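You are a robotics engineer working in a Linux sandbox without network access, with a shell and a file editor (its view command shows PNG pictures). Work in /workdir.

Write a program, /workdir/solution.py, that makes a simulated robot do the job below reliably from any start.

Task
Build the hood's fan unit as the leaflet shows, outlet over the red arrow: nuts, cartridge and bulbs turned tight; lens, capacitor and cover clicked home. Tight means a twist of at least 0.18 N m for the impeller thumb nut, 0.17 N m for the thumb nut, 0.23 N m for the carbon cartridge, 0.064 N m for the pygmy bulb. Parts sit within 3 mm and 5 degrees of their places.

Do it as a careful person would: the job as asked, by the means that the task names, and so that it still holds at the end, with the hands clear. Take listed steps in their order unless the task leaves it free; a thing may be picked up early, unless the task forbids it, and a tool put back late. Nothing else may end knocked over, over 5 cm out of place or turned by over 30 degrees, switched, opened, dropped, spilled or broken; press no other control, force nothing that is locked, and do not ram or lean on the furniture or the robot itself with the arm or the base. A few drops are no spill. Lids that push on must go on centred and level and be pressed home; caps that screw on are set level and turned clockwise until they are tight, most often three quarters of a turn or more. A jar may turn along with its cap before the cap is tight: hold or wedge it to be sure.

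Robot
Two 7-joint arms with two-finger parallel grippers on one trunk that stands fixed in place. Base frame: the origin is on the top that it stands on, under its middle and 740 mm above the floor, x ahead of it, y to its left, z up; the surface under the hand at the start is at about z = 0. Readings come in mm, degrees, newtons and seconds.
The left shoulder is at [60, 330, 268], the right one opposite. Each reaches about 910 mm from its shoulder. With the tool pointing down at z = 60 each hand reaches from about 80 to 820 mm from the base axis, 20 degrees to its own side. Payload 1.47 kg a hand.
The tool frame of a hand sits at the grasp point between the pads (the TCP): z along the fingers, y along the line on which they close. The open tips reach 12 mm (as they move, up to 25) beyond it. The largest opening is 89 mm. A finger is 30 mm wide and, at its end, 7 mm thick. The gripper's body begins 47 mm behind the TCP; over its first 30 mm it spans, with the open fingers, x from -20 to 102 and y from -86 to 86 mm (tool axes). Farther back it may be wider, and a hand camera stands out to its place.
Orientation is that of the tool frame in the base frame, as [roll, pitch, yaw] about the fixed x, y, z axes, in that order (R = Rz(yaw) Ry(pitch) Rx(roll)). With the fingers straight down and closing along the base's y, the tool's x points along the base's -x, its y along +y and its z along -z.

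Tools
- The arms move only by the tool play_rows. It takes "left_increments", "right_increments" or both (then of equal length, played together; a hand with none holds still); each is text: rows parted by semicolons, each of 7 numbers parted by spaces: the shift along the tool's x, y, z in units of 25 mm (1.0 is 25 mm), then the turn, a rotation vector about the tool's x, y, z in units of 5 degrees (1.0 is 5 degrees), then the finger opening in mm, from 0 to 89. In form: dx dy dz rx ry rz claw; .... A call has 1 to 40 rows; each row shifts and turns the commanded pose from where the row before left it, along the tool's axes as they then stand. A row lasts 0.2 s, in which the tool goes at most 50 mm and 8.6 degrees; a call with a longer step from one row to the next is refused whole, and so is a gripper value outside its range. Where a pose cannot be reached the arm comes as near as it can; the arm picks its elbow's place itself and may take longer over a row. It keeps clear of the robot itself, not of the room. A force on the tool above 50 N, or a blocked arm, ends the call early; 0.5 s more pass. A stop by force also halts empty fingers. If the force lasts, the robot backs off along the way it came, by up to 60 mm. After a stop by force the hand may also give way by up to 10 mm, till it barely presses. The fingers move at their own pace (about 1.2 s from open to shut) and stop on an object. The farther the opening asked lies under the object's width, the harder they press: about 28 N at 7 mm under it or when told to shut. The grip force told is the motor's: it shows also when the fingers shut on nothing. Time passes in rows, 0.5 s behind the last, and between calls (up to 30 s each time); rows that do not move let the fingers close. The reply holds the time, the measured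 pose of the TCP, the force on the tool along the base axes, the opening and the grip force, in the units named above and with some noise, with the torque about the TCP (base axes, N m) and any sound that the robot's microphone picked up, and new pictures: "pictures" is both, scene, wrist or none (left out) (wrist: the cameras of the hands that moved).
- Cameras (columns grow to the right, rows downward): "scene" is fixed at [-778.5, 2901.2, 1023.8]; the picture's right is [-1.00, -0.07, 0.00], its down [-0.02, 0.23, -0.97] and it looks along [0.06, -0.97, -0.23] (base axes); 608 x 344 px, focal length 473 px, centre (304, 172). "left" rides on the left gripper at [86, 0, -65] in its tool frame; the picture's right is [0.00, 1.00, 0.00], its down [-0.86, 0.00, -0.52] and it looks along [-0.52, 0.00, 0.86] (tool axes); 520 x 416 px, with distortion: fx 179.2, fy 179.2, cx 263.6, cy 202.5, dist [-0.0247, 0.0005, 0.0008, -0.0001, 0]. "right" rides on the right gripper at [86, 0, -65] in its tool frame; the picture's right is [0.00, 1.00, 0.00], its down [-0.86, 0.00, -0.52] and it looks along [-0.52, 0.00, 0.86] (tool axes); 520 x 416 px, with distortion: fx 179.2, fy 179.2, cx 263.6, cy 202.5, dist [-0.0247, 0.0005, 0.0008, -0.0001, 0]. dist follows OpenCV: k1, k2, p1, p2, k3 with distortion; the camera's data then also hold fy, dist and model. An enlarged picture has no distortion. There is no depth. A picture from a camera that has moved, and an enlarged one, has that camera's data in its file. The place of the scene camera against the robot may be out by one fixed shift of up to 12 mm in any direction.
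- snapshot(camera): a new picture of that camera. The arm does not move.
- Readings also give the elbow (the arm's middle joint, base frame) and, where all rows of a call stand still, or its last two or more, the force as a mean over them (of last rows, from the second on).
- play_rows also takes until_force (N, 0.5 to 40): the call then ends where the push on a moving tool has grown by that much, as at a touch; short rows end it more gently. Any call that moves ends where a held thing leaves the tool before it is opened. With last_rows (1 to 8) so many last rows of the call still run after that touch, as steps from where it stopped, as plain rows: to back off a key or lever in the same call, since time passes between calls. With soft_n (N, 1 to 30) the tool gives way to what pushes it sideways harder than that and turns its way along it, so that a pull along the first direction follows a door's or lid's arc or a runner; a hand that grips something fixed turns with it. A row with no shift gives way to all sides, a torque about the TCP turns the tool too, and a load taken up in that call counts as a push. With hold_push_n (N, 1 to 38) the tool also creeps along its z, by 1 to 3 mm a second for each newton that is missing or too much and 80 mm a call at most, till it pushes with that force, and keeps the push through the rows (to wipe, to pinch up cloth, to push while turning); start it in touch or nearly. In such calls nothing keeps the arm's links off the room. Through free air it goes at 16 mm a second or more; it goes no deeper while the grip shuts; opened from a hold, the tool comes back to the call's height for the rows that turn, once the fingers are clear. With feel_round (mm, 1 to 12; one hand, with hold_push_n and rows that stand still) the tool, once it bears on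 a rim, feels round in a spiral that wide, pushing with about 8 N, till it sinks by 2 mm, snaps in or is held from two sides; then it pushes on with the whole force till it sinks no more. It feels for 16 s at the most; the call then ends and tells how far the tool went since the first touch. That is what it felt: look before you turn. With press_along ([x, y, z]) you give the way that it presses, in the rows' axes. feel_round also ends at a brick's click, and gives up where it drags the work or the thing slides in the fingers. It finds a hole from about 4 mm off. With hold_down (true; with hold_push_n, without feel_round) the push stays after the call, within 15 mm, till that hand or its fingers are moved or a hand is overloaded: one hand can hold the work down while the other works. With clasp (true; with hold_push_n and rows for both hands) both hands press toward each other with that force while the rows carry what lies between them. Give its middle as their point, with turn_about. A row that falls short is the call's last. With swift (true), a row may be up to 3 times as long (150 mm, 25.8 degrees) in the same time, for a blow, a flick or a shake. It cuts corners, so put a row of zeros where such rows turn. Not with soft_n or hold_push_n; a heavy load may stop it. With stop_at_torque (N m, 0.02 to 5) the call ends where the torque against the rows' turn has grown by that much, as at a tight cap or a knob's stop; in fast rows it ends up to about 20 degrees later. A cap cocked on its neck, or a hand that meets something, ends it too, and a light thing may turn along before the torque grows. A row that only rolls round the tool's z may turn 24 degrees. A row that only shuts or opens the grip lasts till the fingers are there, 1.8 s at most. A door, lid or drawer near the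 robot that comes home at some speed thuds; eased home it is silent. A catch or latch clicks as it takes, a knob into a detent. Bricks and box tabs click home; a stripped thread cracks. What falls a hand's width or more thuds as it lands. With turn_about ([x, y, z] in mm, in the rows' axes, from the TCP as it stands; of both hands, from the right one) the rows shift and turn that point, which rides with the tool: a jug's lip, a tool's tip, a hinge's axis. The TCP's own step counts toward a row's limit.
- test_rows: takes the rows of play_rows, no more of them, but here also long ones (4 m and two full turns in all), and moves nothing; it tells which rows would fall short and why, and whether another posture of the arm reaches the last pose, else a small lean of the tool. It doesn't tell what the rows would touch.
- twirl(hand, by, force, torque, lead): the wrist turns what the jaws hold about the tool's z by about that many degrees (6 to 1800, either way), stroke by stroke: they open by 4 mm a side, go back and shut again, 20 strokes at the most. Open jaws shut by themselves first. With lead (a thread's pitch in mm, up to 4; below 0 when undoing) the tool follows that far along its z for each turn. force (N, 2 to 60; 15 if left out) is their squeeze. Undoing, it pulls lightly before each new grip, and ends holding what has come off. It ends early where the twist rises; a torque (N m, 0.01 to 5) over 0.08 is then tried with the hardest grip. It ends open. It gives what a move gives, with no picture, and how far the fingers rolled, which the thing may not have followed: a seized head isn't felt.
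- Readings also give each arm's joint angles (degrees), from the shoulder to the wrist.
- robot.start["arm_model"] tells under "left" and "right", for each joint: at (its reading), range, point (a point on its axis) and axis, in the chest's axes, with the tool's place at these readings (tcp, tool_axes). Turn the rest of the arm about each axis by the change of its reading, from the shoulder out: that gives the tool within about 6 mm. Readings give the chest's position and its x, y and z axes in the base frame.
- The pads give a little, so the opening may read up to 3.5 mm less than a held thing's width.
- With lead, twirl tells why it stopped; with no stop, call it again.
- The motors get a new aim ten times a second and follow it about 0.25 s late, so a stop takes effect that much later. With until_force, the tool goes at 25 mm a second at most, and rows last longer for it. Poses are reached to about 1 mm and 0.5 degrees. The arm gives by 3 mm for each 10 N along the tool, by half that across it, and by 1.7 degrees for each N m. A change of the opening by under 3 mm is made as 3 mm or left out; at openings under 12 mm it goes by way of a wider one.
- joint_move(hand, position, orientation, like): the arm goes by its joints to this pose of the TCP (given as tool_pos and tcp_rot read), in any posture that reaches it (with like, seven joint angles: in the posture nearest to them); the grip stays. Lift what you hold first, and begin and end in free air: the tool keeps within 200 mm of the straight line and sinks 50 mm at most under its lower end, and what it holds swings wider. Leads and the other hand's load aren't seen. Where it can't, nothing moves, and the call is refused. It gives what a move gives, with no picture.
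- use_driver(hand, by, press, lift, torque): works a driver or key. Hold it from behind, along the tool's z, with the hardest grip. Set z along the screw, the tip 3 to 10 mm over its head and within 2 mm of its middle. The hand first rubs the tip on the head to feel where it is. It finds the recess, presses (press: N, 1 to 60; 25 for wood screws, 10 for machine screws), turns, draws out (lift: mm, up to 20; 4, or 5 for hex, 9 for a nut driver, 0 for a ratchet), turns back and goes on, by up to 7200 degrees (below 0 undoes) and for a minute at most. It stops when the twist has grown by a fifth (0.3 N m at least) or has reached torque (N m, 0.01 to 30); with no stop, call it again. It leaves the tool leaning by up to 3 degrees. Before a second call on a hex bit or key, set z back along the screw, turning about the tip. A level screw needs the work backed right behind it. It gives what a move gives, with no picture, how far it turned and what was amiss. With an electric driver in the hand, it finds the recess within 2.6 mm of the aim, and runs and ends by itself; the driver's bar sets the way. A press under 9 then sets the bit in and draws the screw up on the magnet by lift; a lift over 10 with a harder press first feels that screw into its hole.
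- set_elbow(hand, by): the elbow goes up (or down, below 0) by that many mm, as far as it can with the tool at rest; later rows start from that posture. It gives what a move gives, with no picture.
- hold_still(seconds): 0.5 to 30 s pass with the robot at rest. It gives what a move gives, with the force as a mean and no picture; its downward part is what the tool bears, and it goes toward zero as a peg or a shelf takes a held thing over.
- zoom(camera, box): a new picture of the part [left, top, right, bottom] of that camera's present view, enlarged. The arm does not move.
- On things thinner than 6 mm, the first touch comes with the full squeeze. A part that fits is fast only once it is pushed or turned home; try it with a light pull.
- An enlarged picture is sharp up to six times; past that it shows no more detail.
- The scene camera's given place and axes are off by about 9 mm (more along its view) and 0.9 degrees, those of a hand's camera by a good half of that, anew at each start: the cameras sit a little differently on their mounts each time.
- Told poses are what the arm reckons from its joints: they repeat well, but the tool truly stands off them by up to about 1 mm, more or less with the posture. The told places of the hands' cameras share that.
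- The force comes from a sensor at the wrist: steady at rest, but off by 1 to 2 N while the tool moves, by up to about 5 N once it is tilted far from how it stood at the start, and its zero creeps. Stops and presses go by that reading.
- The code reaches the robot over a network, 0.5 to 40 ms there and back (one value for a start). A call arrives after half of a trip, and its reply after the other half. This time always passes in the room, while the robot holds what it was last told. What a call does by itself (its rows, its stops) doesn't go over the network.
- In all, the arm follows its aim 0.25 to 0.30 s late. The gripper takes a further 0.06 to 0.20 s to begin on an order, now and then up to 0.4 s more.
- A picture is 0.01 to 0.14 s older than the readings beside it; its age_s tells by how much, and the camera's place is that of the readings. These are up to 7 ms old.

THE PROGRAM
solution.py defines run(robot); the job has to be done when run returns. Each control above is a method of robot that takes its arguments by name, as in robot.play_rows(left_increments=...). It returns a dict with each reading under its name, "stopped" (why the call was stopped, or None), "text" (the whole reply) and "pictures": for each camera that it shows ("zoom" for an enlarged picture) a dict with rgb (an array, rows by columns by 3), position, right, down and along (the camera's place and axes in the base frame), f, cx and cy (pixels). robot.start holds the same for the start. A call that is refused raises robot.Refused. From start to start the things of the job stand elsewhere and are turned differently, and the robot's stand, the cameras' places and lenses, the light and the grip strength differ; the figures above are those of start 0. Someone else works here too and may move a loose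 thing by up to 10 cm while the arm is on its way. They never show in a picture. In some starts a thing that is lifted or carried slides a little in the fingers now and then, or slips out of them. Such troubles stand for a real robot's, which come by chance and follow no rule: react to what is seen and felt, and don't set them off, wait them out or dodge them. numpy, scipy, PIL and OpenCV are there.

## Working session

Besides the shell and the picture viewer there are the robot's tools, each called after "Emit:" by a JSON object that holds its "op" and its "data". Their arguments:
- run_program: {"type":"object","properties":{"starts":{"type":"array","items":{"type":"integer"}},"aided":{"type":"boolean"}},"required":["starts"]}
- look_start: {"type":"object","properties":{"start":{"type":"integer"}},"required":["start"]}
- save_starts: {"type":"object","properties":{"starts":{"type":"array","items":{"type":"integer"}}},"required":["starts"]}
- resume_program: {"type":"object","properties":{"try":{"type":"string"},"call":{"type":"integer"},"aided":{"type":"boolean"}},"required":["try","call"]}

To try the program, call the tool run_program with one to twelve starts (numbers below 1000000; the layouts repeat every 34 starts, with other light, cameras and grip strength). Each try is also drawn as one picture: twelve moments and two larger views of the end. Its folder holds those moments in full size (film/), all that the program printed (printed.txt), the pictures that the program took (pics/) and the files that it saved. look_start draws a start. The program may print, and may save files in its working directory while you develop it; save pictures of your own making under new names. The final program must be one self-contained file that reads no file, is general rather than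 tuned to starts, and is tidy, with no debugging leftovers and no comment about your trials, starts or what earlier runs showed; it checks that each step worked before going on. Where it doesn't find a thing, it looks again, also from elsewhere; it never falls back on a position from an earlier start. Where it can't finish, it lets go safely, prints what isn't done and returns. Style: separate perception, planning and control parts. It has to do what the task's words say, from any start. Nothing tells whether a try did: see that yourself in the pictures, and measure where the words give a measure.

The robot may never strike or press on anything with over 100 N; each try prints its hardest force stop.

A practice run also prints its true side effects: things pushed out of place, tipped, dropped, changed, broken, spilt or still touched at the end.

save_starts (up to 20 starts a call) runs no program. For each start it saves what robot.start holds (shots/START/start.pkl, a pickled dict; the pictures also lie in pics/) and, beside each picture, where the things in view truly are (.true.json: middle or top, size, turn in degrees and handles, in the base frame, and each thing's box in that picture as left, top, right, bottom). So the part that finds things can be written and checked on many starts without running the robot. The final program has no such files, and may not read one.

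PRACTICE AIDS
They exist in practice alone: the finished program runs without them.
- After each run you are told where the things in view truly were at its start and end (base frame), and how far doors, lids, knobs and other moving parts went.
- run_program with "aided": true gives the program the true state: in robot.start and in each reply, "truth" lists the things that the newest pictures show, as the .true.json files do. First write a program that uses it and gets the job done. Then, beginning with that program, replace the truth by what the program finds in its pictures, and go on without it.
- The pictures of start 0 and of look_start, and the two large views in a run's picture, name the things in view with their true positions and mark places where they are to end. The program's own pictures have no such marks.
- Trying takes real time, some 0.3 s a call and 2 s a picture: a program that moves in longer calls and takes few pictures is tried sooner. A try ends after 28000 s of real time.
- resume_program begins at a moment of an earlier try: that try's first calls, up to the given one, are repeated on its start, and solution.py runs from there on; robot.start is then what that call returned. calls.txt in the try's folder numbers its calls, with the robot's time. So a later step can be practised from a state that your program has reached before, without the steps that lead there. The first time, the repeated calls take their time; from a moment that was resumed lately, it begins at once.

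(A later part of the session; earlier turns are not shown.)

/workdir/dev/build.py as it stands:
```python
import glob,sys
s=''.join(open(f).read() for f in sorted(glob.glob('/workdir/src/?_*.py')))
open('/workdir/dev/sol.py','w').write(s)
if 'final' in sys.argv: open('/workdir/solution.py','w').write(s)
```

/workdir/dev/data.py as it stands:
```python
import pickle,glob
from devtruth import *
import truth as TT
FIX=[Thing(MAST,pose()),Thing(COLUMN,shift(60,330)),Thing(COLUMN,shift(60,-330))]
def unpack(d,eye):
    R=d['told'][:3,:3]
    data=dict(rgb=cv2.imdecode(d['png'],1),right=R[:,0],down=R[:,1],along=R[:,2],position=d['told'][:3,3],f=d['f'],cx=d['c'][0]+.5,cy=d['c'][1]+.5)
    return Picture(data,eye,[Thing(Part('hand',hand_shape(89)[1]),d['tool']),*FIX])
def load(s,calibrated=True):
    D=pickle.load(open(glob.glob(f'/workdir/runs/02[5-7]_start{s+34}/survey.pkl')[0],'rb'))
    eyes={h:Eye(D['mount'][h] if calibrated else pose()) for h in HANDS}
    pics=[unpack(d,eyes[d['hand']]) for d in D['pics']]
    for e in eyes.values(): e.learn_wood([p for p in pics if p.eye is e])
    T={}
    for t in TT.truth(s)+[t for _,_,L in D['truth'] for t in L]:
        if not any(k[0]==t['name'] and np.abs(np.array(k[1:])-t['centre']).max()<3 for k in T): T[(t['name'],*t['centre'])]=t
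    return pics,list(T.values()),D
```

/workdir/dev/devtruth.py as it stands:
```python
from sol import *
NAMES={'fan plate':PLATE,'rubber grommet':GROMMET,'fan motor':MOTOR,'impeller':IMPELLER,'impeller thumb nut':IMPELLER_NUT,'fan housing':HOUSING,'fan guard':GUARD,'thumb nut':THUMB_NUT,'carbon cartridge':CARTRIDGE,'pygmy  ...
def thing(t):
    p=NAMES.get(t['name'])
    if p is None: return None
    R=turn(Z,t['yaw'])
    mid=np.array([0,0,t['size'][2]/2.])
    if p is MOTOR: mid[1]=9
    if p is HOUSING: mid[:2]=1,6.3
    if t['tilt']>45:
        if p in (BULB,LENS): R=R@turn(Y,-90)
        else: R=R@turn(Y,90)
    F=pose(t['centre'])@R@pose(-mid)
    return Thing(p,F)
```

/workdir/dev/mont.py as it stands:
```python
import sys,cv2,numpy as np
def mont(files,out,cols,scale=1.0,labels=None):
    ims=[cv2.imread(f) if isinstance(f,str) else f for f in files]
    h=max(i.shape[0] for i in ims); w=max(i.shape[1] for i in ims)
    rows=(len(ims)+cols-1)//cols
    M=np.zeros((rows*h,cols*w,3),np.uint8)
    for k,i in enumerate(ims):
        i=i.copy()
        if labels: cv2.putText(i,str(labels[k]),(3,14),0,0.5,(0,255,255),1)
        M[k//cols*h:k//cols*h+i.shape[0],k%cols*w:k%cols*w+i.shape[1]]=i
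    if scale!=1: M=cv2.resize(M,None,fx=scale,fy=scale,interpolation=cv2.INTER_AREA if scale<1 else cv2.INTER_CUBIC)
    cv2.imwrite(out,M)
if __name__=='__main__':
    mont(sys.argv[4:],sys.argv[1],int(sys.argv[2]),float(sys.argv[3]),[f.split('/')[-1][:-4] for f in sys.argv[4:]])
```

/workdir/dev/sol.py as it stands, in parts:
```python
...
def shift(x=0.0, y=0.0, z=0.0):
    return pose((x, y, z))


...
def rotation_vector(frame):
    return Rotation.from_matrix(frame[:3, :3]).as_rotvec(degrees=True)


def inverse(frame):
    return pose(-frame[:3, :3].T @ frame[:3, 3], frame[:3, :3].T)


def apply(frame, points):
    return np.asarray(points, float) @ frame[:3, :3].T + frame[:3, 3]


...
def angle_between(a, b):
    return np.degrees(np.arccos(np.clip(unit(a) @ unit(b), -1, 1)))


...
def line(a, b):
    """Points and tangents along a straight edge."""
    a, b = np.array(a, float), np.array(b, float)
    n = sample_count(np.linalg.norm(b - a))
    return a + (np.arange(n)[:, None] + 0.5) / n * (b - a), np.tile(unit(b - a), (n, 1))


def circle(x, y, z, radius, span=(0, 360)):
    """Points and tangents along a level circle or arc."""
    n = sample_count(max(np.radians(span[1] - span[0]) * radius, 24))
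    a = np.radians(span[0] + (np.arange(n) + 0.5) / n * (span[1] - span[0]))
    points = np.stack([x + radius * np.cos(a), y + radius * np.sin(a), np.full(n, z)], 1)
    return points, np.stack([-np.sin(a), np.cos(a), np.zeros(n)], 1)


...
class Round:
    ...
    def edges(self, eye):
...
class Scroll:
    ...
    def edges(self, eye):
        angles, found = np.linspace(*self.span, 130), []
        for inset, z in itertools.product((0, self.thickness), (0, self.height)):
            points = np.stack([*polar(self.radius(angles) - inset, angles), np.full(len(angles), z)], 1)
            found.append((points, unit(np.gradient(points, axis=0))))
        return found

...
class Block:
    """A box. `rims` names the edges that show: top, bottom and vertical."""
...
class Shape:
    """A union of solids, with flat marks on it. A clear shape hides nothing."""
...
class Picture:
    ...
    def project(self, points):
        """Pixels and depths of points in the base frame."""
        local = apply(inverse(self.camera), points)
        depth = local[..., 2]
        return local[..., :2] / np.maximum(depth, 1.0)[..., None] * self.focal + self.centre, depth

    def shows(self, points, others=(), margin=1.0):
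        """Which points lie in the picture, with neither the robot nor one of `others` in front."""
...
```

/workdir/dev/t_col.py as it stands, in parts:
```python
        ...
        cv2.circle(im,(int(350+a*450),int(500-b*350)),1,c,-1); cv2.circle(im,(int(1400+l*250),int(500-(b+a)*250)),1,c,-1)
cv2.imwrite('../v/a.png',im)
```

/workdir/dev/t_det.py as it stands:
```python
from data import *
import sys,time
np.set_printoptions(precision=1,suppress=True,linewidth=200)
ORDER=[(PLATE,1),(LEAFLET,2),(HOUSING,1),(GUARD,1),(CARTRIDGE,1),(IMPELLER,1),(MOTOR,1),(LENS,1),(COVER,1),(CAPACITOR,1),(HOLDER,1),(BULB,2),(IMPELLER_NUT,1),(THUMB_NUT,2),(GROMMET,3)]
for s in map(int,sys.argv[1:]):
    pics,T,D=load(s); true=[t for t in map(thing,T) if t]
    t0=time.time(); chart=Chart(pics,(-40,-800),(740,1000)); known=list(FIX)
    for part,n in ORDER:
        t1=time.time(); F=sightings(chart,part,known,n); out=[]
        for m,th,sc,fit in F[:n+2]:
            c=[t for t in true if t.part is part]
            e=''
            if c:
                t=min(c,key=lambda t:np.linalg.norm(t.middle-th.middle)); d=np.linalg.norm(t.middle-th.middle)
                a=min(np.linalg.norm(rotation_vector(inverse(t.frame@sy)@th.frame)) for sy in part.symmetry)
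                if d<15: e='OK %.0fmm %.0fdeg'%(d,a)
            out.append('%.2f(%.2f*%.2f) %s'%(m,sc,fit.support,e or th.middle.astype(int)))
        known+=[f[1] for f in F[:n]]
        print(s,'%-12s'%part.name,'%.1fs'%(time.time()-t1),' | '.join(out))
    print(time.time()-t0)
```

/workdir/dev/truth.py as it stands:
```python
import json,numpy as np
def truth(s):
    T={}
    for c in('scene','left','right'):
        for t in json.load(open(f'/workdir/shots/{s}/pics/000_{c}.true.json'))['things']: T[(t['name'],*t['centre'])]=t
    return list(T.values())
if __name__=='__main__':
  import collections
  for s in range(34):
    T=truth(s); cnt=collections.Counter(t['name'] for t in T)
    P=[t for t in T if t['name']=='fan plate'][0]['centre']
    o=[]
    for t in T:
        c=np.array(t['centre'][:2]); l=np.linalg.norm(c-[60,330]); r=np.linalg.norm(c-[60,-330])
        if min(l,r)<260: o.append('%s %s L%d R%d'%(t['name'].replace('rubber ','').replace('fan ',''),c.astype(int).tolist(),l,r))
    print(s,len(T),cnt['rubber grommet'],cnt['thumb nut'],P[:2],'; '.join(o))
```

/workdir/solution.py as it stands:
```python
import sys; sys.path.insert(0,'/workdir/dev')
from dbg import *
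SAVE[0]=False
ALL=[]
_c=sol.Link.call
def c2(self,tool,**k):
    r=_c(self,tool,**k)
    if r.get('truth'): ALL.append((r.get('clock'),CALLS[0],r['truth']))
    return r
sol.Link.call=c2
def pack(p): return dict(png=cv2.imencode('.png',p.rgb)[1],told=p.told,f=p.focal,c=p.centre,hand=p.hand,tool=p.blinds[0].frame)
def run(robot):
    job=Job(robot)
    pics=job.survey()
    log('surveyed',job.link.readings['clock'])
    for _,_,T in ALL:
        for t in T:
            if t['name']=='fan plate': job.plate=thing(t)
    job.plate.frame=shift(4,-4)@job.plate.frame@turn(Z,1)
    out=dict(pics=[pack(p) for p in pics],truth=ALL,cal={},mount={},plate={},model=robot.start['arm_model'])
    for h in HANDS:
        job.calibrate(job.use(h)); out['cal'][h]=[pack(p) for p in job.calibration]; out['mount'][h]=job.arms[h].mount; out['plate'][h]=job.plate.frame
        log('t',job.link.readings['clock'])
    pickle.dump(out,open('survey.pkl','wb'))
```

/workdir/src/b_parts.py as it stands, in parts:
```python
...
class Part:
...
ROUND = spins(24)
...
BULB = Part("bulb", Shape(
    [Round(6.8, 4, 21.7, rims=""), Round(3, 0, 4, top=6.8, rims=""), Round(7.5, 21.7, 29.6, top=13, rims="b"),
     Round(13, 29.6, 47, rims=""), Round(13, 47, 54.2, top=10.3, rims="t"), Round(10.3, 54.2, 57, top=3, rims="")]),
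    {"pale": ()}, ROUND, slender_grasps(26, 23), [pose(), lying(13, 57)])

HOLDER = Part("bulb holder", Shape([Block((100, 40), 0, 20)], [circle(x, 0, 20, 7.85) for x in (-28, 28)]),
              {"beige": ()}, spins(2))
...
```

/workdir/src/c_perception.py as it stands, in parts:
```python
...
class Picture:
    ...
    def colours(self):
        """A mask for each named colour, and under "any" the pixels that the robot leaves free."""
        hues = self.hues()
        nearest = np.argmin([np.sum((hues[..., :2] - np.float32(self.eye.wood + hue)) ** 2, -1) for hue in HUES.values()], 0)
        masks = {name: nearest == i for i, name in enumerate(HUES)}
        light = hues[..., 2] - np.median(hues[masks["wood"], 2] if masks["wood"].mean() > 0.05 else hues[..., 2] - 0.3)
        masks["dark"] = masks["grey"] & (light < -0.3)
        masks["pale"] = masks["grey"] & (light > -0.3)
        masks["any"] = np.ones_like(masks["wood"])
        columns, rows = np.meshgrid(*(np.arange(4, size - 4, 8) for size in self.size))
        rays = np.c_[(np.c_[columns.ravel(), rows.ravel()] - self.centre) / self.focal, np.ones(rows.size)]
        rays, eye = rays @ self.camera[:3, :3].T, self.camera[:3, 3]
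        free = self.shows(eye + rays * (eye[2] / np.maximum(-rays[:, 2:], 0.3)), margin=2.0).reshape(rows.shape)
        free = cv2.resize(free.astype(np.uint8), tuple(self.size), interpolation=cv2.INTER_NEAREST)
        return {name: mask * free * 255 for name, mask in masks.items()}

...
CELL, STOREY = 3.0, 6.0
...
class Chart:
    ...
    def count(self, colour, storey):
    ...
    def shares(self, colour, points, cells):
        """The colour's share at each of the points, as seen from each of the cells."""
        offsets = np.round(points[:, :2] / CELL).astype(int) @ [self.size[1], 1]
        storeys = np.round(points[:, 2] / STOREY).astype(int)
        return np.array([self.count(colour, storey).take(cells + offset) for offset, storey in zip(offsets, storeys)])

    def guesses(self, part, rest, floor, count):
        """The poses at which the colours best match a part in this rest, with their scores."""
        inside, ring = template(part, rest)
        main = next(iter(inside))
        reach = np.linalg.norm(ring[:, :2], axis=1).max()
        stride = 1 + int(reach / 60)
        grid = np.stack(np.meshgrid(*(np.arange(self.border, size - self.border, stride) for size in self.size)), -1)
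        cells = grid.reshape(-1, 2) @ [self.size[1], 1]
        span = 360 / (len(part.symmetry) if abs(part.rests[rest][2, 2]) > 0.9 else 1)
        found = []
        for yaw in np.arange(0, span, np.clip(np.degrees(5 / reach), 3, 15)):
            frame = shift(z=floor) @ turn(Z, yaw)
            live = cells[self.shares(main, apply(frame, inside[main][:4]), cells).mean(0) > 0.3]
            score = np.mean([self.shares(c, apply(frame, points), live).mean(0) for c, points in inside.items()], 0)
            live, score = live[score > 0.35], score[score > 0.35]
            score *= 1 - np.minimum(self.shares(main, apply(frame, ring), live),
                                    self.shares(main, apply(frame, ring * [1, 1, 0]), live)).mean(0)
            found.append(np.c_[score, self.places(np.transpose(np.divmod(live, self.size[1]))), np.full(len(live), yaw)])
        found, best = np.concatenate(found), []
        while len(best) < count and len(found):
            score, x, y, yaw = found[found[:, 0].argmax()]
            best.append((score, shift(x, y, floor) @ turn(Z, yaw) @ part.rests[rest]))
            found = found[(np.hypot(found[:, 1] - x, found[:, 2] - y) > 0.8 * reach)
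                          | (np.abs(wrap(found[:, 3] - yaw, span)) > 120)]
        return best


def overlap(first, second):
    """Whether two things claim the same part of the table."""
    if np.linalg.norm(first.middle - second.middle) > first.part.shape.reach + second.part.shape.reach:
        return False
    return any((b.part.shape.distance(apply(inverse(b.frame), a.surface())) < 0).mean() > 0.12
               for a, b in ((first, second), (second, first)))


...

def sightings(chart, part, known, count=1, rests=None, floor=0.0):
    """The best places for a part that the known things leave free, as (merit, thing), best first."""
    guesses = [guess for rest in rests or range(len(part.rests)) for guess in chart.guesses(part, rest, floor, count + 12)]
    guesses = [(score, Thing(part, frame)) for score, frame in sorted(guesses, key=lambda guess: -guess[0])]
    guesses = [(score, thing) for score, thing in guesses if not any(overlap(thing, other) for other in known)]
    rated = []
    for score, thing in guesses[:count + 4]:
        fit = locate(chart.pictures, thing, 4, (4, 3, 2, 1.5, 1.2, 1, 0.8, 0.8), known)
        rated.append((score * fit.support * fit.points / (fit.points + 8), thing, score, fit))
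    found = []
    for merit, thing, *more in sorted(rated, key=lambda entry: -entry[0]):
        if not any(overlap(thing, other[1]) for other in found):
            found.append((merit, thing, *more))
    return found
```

View /workdir/v/a.png

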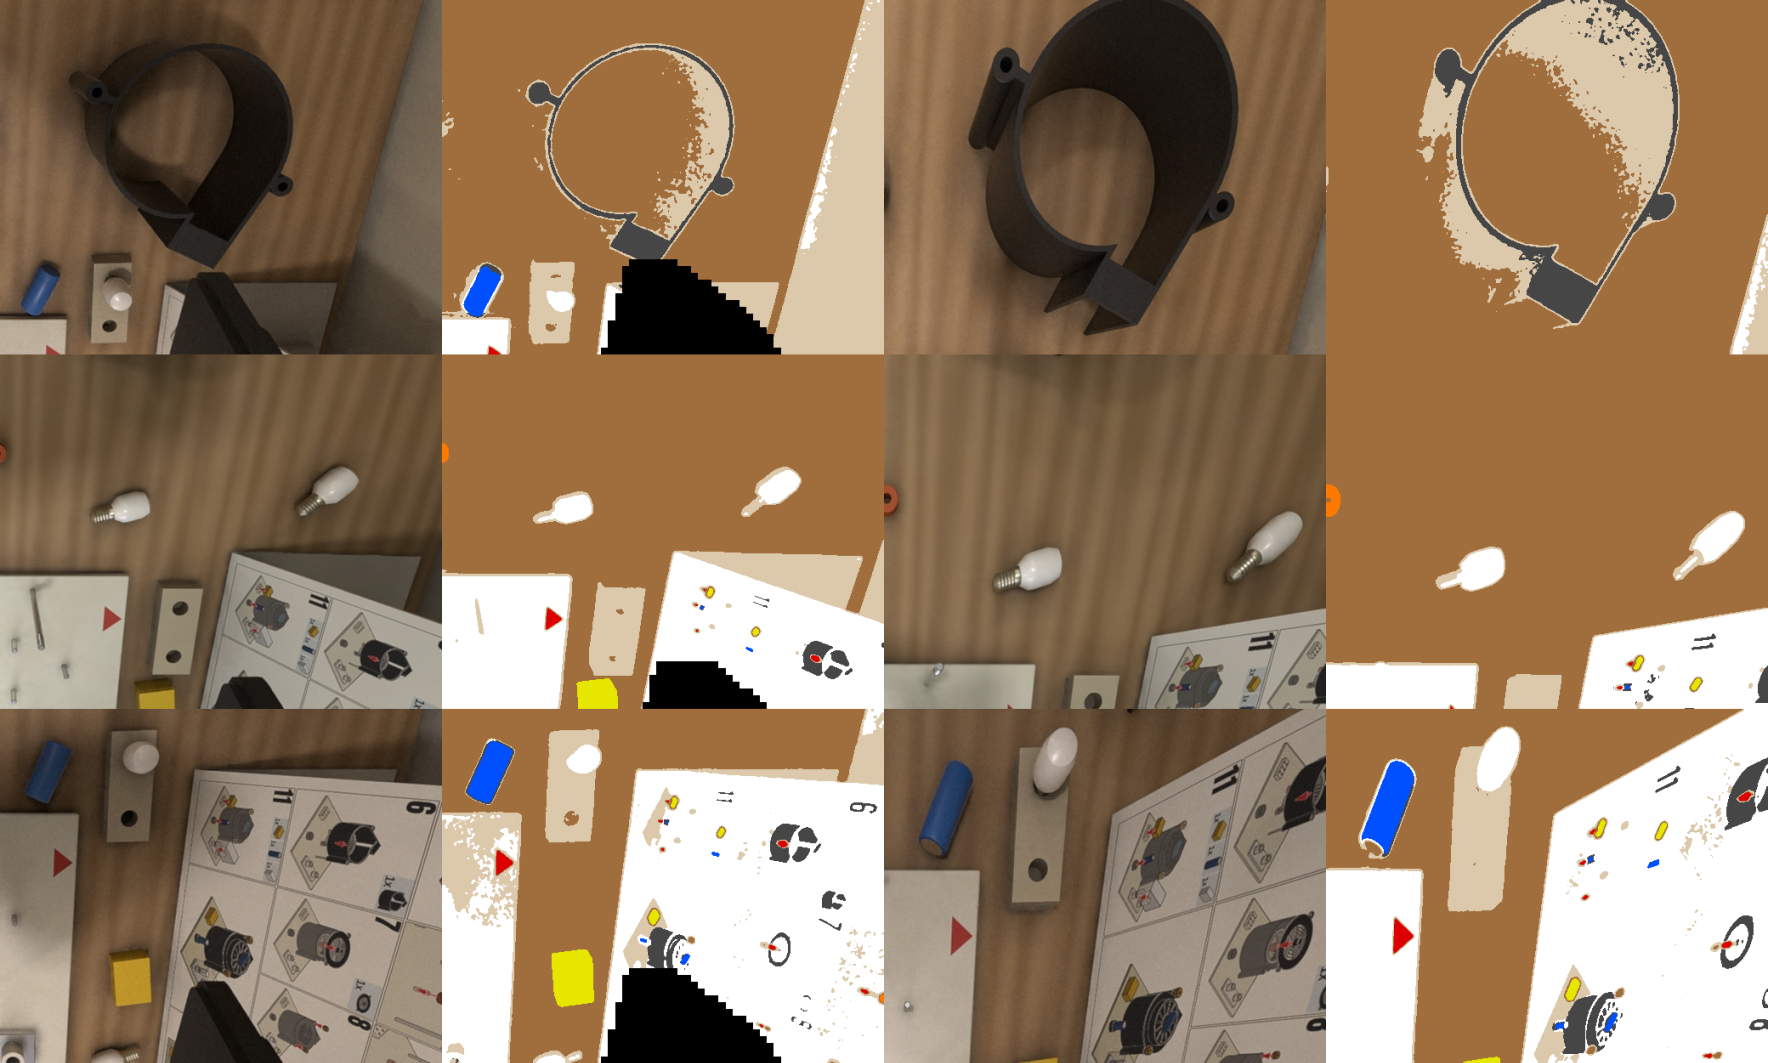

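```bash
cd /workdir && cat > dev/ed.py <<'E'
class F:
    def __init__(s,p): s.p='/workdir/'+p; s.s=open(s.p).read()
    def __enter__(s): return s
    def __exit__(s,t,*a):
        if t is None: open(s.p,'w').write(s.s)
    def rep(s,a,b):
        assert s.s.count(a)==1,(s.s.count(a),a)
        s.s=s.s.replace(a,b)
    def cut(s,a,b,new):
        assert s.s.count(a)==1,(s.s.count(a),a)
        i=s.s.index(a); j=s.s.index(b,i) if b else len(s.s); s.s=s.s[:i]+new+s.s[j:]
E
cd dev; python - <<'E'
from ed import F
with F('src/c_perception.py') as f:
    f.cut('        masks["dark"] =','        masks["any"]','''        masks["dark"] = masks["grey"] & (light < -0.3) | (nearest < 3) & (light < -0.55)
        masks["pale"] = (masks["grey"] + 0.5 * masks["beige"]) * (light > -0.35)
''')
    f.rep('return {name: mask * free * 255 for','return {name: np.uint8(255.0 * mask * free) for')
    f.cut('            score *= 1 - np.minimum','            found.append(np.c_','''            score *= np.maximum(*(self.shares(ground, apply(frame, ring * [1, 1, up]), live) for up in (0, 1))).mean(0)
''')
    f.rep("        main = next(iter(inside))\n","        main, ground = next(iter(inside)), \"pale\" if floor else \"wood\"\n")
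    f.rep(".mean() > 0.12",".mean() > 0.25")
    f.cut('def sightings(','    guesses = [(score, Thing','''def sightings(chart, part, known, count=1, rests=None, floor=0.0):
    """The best places for a part that the known things leave free, as (merit, thing), best first."""
    guesses = [guess for rest in rests or range(len(part.rests)) for guess in chart.guesses(part, rest, floor, count + 8)]
    if part is BULB:
        frames = [thing.frame @ nest for thing in known if thing.part is HOLDER for nest in NESTS]
        guesses += [(chart.share_at("pale", apply(frame, [0, 0, 48])), frame) for frame in frames]
''')
    f.rep('''    def guesses(self''','''    def share_at(self, colour, point):
        cell = np.round((point[:2] - self.corner) / CELL).astype(int).clip(0, self.size - 1)
        return self.count(colour, round(point[2] / STOREY))[tuple(cell)]

    def guesses(self''')
    f.rep("(4, 3, 2, 1.5, 1.2, 1, 0.8, 0.8)","(5, 4, 3, 2.5, 2, 1.5, 1.2, 1.2)")
with F('src/b_parts.py') as f:
    f.rep('''HOLDER = Part("bulb holder", Shape([Block((100, 40), 0, 20)], [circle(x, 0, 20, 7.85) for x in (-28, 28)]),''','''NESTS = [shift(x, 0, 4) for x in (-28, 28)]   # where bulbs stand in their holder
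HOLDER = Part("bulb holder", Shape([Block((100, 40), 0, 20)], [circle(nest[0, 3], 0, 20, 7.85) for nest in NESTS]),''')
with F('dev/t_det.py') as f:
    f.rep("d=np.linalg.norm(t.middle-th.middle)\n","d=min(np.linalg.norm(apply(t.frame@sy,part.shape.middle)-th.middle) for sy in part.symmetry)\n")
    f.rep("a=min(np.linalg.norm(rotation_vector(inverse(t.frame@sy)@th.frame)) for sy in part.symmetry)","a=angle_between(t.frame[:3,2],th.frame[:3,2]) if part.symmetry is ROUND else min(np.linalg.norm(rotation_vector(inverse(t.frame@sy)@th.frame)) for sy in part.symmetry)")
    f.rep("        known+=","        RES.append((s,part.name,n,[(m,sc,fit.support,th.frame,o) for (m,th,sc,fit),o in zip(F,out)],len([t for t in true if t.part is part])))\n        known+=")
    f.rep("for s in map","RES=[]\nfor s in map")
    f.s+="pickle.dump(RES,open('/tmp/det%s.pkl'%sys.argv[1],'wb'))\n"
E
python build.py; export OMP_NUM_THREADS=1; (python t_det.py $(seq 0 16) > /tmp/d0.txt &  python t_det.py $(seq 17 33) > /tmp/d1.txt; wait); cat > t_sum.py <<'E'
import pickle,numpy as np,re
R=pickle.load(open('/tmp/det0.pkl','rb'))+pickle.load(open('/tmp/det17.pkl','rb'))
for name in dict.fromkeys(r[1] for r in R):
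    good=[];bad=[];err=[];notes=[]
    for s,nm,n,F,nt in R:
        if nm!=name: continue
        good+=[f[0] for f in F[:n]]; bad+=[f[0] for f in F[n:n+1]]
        if len(F)<n or sum('OK' in f[4] for f in F[:n])<nt: notes.append((s,[f[4] for f in F]))
        err+=[tuple(map(int,re.search(r'OK (\d+)mm (\d+)',f[4]).groups())) for f in F[:n] if 'OK' in f[4]]
    e=np.array(err)
    print(name,'chosen',np.sort(good)[:5].round(2),'next',np.sort(bad)[-4:].round(2),'err mm',np.sort(e[:,0])[-4:],'deg',np.sort(np.minimum(e[:,1],180-e[:,1]))[-4:],'flips',(e[:,1]>90).sum())
    for n in notes: print('    ',n)
E
python t_sum.py
```

```text
plate chosen [0.09 0.14 0.15 0.16 0.17] next [0.16 0.17 0.19 0.2 ] err mm [ 5  7 10 10] deg [2 3 4 5] flips 0
     (10, ['0.14(0.51*0.27) [307   4  62]', '0.11(0.60*0.19) [ 354 -654   62]', '0.11(0.54*0.20) [ 596 -307   61]'])
     (27, ['0.09(0.49*0.19) [ 354 -259   62]', '0.07(0.65*0.11) [487  40  61]', '0.06(0.47*0.13) [391 591  61]'])
     (28, ['0.18(0.69*0.27) [ 368 -764   61]', '0.13(0.48*0.27) [ 318 -105   61]', '0.11(0.50*0.22) [ 619 -355   61]'])
leaflet chosen [0.05 0.07 0.08 0.08 0.09] next [0.12 0.12 0.17 0.2 ] err mm [4 4 7 9] deg [1 2 2 3] flips 0
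     (1, ['0.12(0.33*0.37) [331 501 132]', '0.11(0.40*0.29) [ 582 -270  132]', '0.05(0.37*0.14) [258  15 132]', '0.05(0.33*0.15) [ 465 -103  132]'])
     (5, ['0.16(0.41*0.40) [585 -54 132]', '0.07(0.37*0.19) [295 244 132]'])
     (11, ['0.15(0.42*0.38) [ 581 -231  132]', '0.10(0.33*0.32) [332 501 132]', '0.07(0.33*0.24) [ 617 -452  132]', '0.05(0.36*0.14) [333  38 132]'])
     (13, ['0.14(0.40*0.37) [603 -32 132]', '0.12(0.32*0.39) [344 702 132]', '0.03(0.31*0.10) [489 208 132]', '0.03(0.32*0.08) [ 343 -800  132]'])
     (21, ['0.27(0.39*0.71) OK 7mm 0deg', '0.27(0.48*0.56) [ 344 -653  132]', '0.20(0.40*0.52) [581 377 132]', '0.14(0.40*0.39) [ 557 -534  132]'])
housing chosen [0.14 0.15 0.25 0.26 0.27] next [0.23 0.25 0.28 0.34] err mm [ 8 11 12 15] deg [4 5 7 9] flips 0
     (24, ['0.14(0.49*0.29) [ 412 -461   44]', '0.10(0.45*0.22) [ 252 -494   45]', '0.08(0.51*0.16) [355 124  45]'])
     (33, ['0.15(0.52*0.29) [604 435  44]', '0.13(0.50*0.25) [532 519  45]', '0.12(0.41*0.29) [ 418 -138   44]'])
guard chosen [0.06 0.24 0.25 0.26 0.28] next [0.12 0.13 0.14 0.16] err mm [2 2 3 3] deg [ 4  5  6 37] flips 0
     (21, ['0.06(0.57*0.11) [596 687  10]', '0.06(0.48*0.13) [465 673  10]', '0.06(0.42*0.15) [552 610  10]'])
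cartridge chosen [0.36 0.39 0.4  0.4  0.42] next [0.07 0.08 0.09 0.11] err mm [3 4 5 5] deg [13 13 15 19] flips 0
impeller chosen [0.18 0.18 0.27 0.45 0.46] next [0.3  0.3  0.31 0.36] err mm [3 3 3 4] deg [0 0 0 0] flips 0
     (5, ['0.18(0.40*0.45) [ 275 -704   18]', '0.07(0.36*0.21) [ 247 -110   18]', '0.07(0.38*0.18) [405  93  18]'])
     (10, ['0.27(0.58*0.47) [ 277 -704   18]', '0.09(0.39*0.22) [218 -92  18]', '0.05(0.51*0.09) [ 589 -408   17]'])
     (33, ['0.18(0.52*0.36) [ 277 -612   17]', '0.18(0.46*0.40) [ 589 -727   18]', '0.09(0.42*0.21) [ 441 -751   18]'])
motor chosen [0.19 0.19 0.2  0.2  0.2 ] next [0.34 0.36 0.37 0.37] err mm [ 8  8 10 13] deg [52 54 54 58] flips 0
     (5, ['0.19(0.71*0.27) [ 331 -556   30]', '0.13(0.58*0.24) [ 231 -684   29]', '0.12(0.53*0.23) [ 564 -794   29]'])
     (10, ['0.20(0.71*0.28) [ 337 -549   29]', '0.16(0.54*0.30) [ 568 -803   29]', '0.11(0.58*0.19) [ 234 -685   30]'])
     (11, ['0.33(0.84*0.41) [ 334 -755   29]', '0.23(0.51*0.44) OK 8mm 42deg', '0.10(0.48*0.22) [ 192 -499   30]'])
     (12, ['0.37(0.83*0.46) [ 243 -753   30]', '0.37(0.61*0.61) OK 6mm 49deg', '0.06(0.48*0.12) [ 307 -604   29]'])
     (19, ['0.27(0.71*0.39) [ 338 -454   29]', '0.21(0.58*0.36) [237 361  29]', '0.20(0.53*0.38) [ 565 -695   29]'])
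     (29, ['0.36(0.83*0.44) [ 333 -755   29]', '0.20(0.49*0.40) [592 -35  29]', '0.10(0.48*0.21) [ 158 -661   30]'])
     (32, ['0.36(0.83*0.44) [ 333 -757   29]', '0.33(0.50*0.67) OK 2mm 0deg', '0.11(0.50*0.22) [ 474 -555   30]'])
     (33, ['0.20(0.70*0.28) [ 342 -452   29]', '0.18(0.52*0.36) [ 467 -718   30]', '0.15(0.49*0.31) [ 270 -561   30]'])
lens chosen [0.15 0.21 0.22 0.36 0.36] next [0.25 0.26 0.27 0.36] err mm [4 4 4 4] deg [1 1 1 1] flips 15
     (22, ['0.22(0.57*0.39) [ 577 -718   64]', '0.21(0.63*0.33) [175 524  64]', '0.13(0.57*0.24) [ 438 -725   64]'])
     (30, ['0.15(0.56*0.26) [249 583  65]', '0.12(0.57*0.22) [ 491 -781   65]', '0.11(0.58*0.19) [ 501 -654   64]'])
cover chosen [0.23 0.31 0.32 0.36 0.39] next [0.46 0.46 0.49 0.52] err mm [1 2 2 4] deg [1 1 1 1] flips 0
     (0, ['0.40(0.61*0.66) [ 256 -290   10]', '0.08(0.33*0.25) [ 226 -302   10]', '0.07(0.26*0.29) [ 247 -328   10]'])
     (1, ['0.39(0.71*0.57) [ 250 -793   10]', '0.06(0.26*0.25) [ 294 -795   10]'])
     (3, ['0.39(0.62*0.64) [ 256 -290   10]', '0.09(0.32*0.29) [ 222 -295   10]', '0.08(0.29*0.29) [ 289 -303   10]'])
     (5, ['0.42(0.64*0.67) [ 251 -587   10]', '0.09(0.29*0.32) [ 246 -621   10]', '0.07(0.32*0.23) [ 282 -598   10]'])
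     (6, ['0.51(0.69*0.77) [ 255 -691   10]', '0.08(0.34*0.26) [ 276 -715   10]', '0.07(0.27*0.25) [ 278 -665   10]'])
     (8, ['0.50(0.72*0.72) [ 253 -690   10]', '0.12(0.33*0.38) [ 238 -718   10]', '0.09(0.35*0.28) [ 275 -716   10]'])
     (9, ['0.46(0.74*0.65) [ 251 -685   10]', '0.09(0.28*0.32) [ 246 -642   10]', '0.08(0.36*0.23) [ 226 -705   10]'])
     (13, ['0.41(0.64*0.65) [ 255 -590   10]', '0.08(0.28*0.29) [ 276 -565   10]', '0.08(0.32*0.25) [ 269 -619   10]'])
     (15, ['0.36(0.62*0.60) [ 253 -790   10]', '0.06(0.30*0.22) [ 220 -800   10]'])
     (24, ['0.32(0.50*0.68) [ 253 -793   10]'])
capacitor chosen [0.01 0.01 0.01 0.02 0.06] next [0.22 0.22 0.23 0.24] err mm [ 4  4  5 14] deg [ 2  2  3 90] flips 9
     (0, [])
     (1, ['0.06(0.29*0.22) [ 491 -356   25]', '0.01(0.02*0.79) [271 990  25]', '0.01(0.01*0.58) [260 854  25]'])
     (2, ['0.01(0.01*0.74) [275 972  25]', '0.01(0.01*0.61) [270 854  25]', '0.01(0.01*0.69) [269 990  25]'])
     (4, ['0.25(0.62*0.41) [ 506 -249   25]', '0.16(0.40*0.42) [ 504 -268   12]', '0.09(0.28*0.33) [ 496 -233   25]'])
     (5, [])
     (6, ['0.01(0.02*0.78) [274 962  25]', '0.01(0.01*0.56) [272 943  25]'])
     (8, ['0.01(0.02*0.64) [271 965  12]', '0.01(0.02*0.46) [267 963  25]'])
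     (9, ['0.19(0.46*0.44) [ 498 -237   25]', '0.13(0.33*0.41) [ 484 -258   12]', '0.09(0.24*0.38) [ 489 -229   12]'])
     (15, ['0.02(0.03*0.71) [274 996  12]', '0.01(0.02*0.57) [266 853  25]', '0.01(0.01*0.61) [274 838  25]'])
     (22, ['0.20(0.51*0.41) [ 471 -306   25]', '0.13(0.40*0.33) [ 485 -287   25]', '0.12(0.40*0.31) [ 462 -292   25]'])
     (31, [])
bulb holder chosen [0.08 0.09 0.1  0.12 0.12] next [0.2  0.23 0.24 0.27] err mm [2 2 2 4] deg [0 0 0 0] flips 0
     (1, ['0.08(0.35*0.23) [110 667   9]', '0.08(0.35*0.23) [411  62   9]', '0.07(0.35*0.21) [584 429   9]'])
     (6, ['0.14(0.38*0.36) [ 96 772  10]', '0.11(0.49*0.22) [576 229   9]', '0.09(0.38*0.23) [ 37 526   9]'])
     (11, ['0.16(0.40*0.40) [ 437 -795   10]', '0.10(0.41*0.24) [ 93 669  10]', '0.09(0.49*0.18) [500 118  10]'])
     (13, ['0.09(0.38*0.25) [ 97 828  10]', '0.09(0.40*0.24) [ 91 773  10]', '0.08(0.37*0.22) [231 952  10]'])
     (20, ['0.17(0.38*0.45) [550 823   9]', '0.17(0.38*0.45) [ 57 822  10]', '0.17(0.41*0.42) [ 93 971  10]'])
     (24, ['0.12(0.40*0.30) [ 95 550   9]', '0.11(0.40*0.29) [ 96 667  10]', '0.11(0.37*0.30) [666 433   9]'])
     (30, ['0.20(0.41*0.49) [584 825   9]', '0.18(0.41*0.44) [643 825  10]', '0.17(0.41*0.41) [ 92 967  10]'])
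bulb chosen [0.   0.07 0.08 0.08 0.09] next [0.28 0.29 0.31 0.31] err mm [4 4 4 5] deg [ 7  8  9 12] flips 0
     (0, ['0.12(0.74*0.18) [-45 418  28]', '0.11(0.75*0.16) [-44 670  28]', '0.10(0.75*0.15) [-43 652  28]', '0.07(0.74*0.10) [-43 609  28]'])
     (1, ['0.66(0.81*0.84) OK 2mm 2deg', '0.25(0.66*0.42) [ 413 -766   28]', '0.23(0.66*0.39) [565 -45  28]', '0.18(0.65*0.33) [ 708 -441   28]'])
     (3, ['0.44(0.73*0.63) OK 4mm 12deg', '0.20(0.61*0.34) [ 563 -487   13]', '0.20(0.59*0.34) [580  12  13]', '0.18(0.66*0.29) [571  18  28]'])
     (5, ['0.59(0.77*0.79) OK 2mm 8deg', '0.24(0.68*0.39) [ 542 -788   28]', '0.23(0.60*0.42) [ 553 -798   12]', '0.23(0.61*0.39) [504 272  28]'])
     (6, ['0.46(0.68*0.69) OK 0mm 4deg', '0.19(0.58*0.35) [ 421 -680   13]', '0.19(0.61*0.37) [ 409 -678   28]', '0.10(0.62*0.18) [ 278 -759   28]'])
     (10, ['0.60(0.83*0.75) OK 2mm 7deg', '0.33(0.84*0.42) [483 187  28]', '0.28(0.64*0.46) [570 166  28]', '0.27(0.68*0.43) [ 544 -784   28]'])
     (11, ['0.49(0.75*0.67) OK 1mm 7deg', '0.29(0.61*0.54) [ 415 -766   28]', '0.26(0.62*0.43) [419  16  28]', '0.13(0.62*0.22) [ 709 -445   28]'])
     (13, ['0.29(0.71*0.45) [ 546 -784   28]', '0.09(0.66*0.14) [-36 362  28]', '0.08(0.66*0.12) [-37 185  28]', '0.07(0.66*0.11) [-37 402  28]'])
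     (15, ['0.51(0.71*0.74) OK 2mm 5deg', '0.22(0.58*0.40) [ 420 -777   12]', '0.15(0.57*0.27) [ 228 -345   12]', '0.14(0.66*0.23) [ 701 -441   28]'])
     (17, ['0.67(0.81*0.86) OK 1mm 0deg', '0.24(0.60*0.41) [ 563 -587   13]', '0.16(0.64*0.26) [576 -30  28]', '0.03(0.09*0.40) [583 523  32]'])
     (18, ['0.67(0.77*0.90) OK 1mm 1deg', '0.27(0.70*0.43) [ 543 -787   28]', '0.24(0.65*0.41) [571 153  28]', '0.24(0.60*0.42) [ 555 -796   12]'])
     (19, ['0.57(0.70*0.83) OK 0mm 2deg', '0.27(0.64*0.45) [568 245  28]', '0.27(0.63*0.46) [ 562 -686   12]', '0.17(0.62*0.29) [568 146  28]'])
     (20, ['0.21(0.61*0.37) [ 560 -590   13]', '0.21(0.61*0.36) [567 -19  28]', '0.07(0.50*0.16) [522 826  32]', '0.06(0.50*0.13) [578 827  32]'])
     (24, ['0.31(0.67*0.49) [ 419 -782   13]', '0.30(0.67*0.51) [ 418 -769   28]', '0.19(0.66*0.30) [ 579 -428   28]', '0.15(0.67*0.23) [-47 181  28]'])
     (25, ['0.11(0.68*0.16) [-42 531  28]', '0.08(0.67*0.13) [-43 512  28]', '0.08(0.68*0.12) [-40 576  28]', '0.06(0.67*0.10) [-40 553  28]'])
     (28, ['0.70(0.81*0.89) OK 1mm 2deg', '0.28(0.88*0.33) [531 104  28]', '0.16(0.67*0.26) [ 282 -760   28]', '0.09(0.65*0.14) [ -36 -102   28]'])
     (30, ['0.21(0.59*0.40) [ 546 -703   28]', '0.20(0.61*0.37) [ 549 -666   28]', '0.19(0.59*0.34) [ 564 -581   12]', '0.18(0.63*0.30) [569 -18  28]'])
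     (31, ['0.46(0.68*0.70) OK 1mm 1deg', '0.21(0.59*0.37) [ 561 -490   12]', '0.09(0.61*0.17) [566  96  28]', '0.00(0.50*0.00) [637 933  32]'])
     (32, ['0.52(0.72*0.74) OK 3mm 5deg', '0.00(0.00*0.12) [516 128  32]', '0.00(0.00*0.20) [470 159  32]'])
     (33, ['0.08(0.71*0.12) [-36 524  28]', '0.07(0.73*0.10) [-40 369  28]', '0.07(0.70*0.10) [-41 648  28]', '0.06(0.70*0.10) [-41 408  28]'])
impeller nut chosen [0.48 0.51 0.53 0.54 0.56] next [0.06 0.06 0.07 0.07] err mm [3 4 4 6] deg [0 0 0 0] flips 0
     (33, [])
thumb nut chosen [0.23 0.35 0.41 0.47 0.47] next [0.28 0.28 0.28 0.31] err mm [4 4 4 5] deg [0 0 0 0] flips 0
     (22, ['0.77(0.85*0.92) OK 1mm 0deg', '0.23(0.44*0.53) [ 265 -477    8]', '0.22(0.51*0.46) [ 247 -505    8]', '0.19(0.42*0.48) [136 924   8]'])
grommet chosen [0.12 0.37 0.39 0.42 0.43] next [0.07 0.08 0.08] err mm [4 4 5 7] deg [0 0 0 0] flips 0
     (5, ['0.62(0.83*0.77) OK 2mm 0deg', '0.50(0.73*0.71) OK 2mm 0deg'])
     (10, ['0.67(0.87*0.81) OK 2mm 0deg', '0.61(0.85*0.74) OK 2mm 0deg'])
     (28, ['0.72(0.75*0.99) OK 1mm 0deg', '0.69(0.73*0.98) OK 1mm 0deg'])
     (31, ['0.51(0.78*0.68) OK 2mm 0deg', '0.50(0.77*0.67) OK 2mm 0deg'])
     (32, ['0.81(0.85*0.99) OK 3mm 0deg', '0.52(0.75*0.72) OK 4mm 0deg'])
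```

```bash
cd /workdir/dev; cat > t_b.py <<'E'
from data import *
from mont import mont
import sys
ims=[]
for s in (21,13):
    pics,T,D=load(s); t=[t for t in map(thing,T) if t and t.part is LEAFLET][-1]
    print([x for x in T if x['name']=='leaflet'])
    ps=sorted(pics,key=lambda p:-p.shows(apply(t.frame,LEAFLET.shape.edges(Z)[0])).sum())[:4]
    for p in ps:
        im=(255*(p.rgb[...,::-1]/255.)**0.7).astype(np.uint8).copy()
        P=apply(t.frame,np.r_[LEAFLET.shape.edges(Z)[0],line((-210,96,0),(-210,75,265))[0],line((210,96,0),(210,75,265))[0]])
        for u,v in p.project(P[p.shows(P)])[0]: cv2.circle(im,(int(u+.5),int(v+.5)),1,(0,255,0),-1)
        ims.append(im)
mont(ims,'../v/a.png',4,0.85)
E
OMP_NUM_THREADS=1 python t_b.py
```

```text
[{'name': 'leaflet', 'centre': [598.0, -640.0, 133.0], 'size': [420.0, 193.0, 265.0], 'yaw': -90.0, 'tilt': 0, 'foot_top_z': [0.0, 265.0]}, {'name': 'leaflet', 'centre': [623.0, 320.0, 133.0], 'size': [420.0, 193.0, 265.0], 'yaw': -90.0, 'tilt': 0, 'foot_top_z': [0.0, 265.0]}]
[{'name': 'leaflet', 'centre': [673.0, -30.0, 133.0], 'size': [420.0, 193.0, 265.0], 'yaw': -90.0, 'tilt': 0, 'foot_top_z': [0.0, 265.0]}]
```

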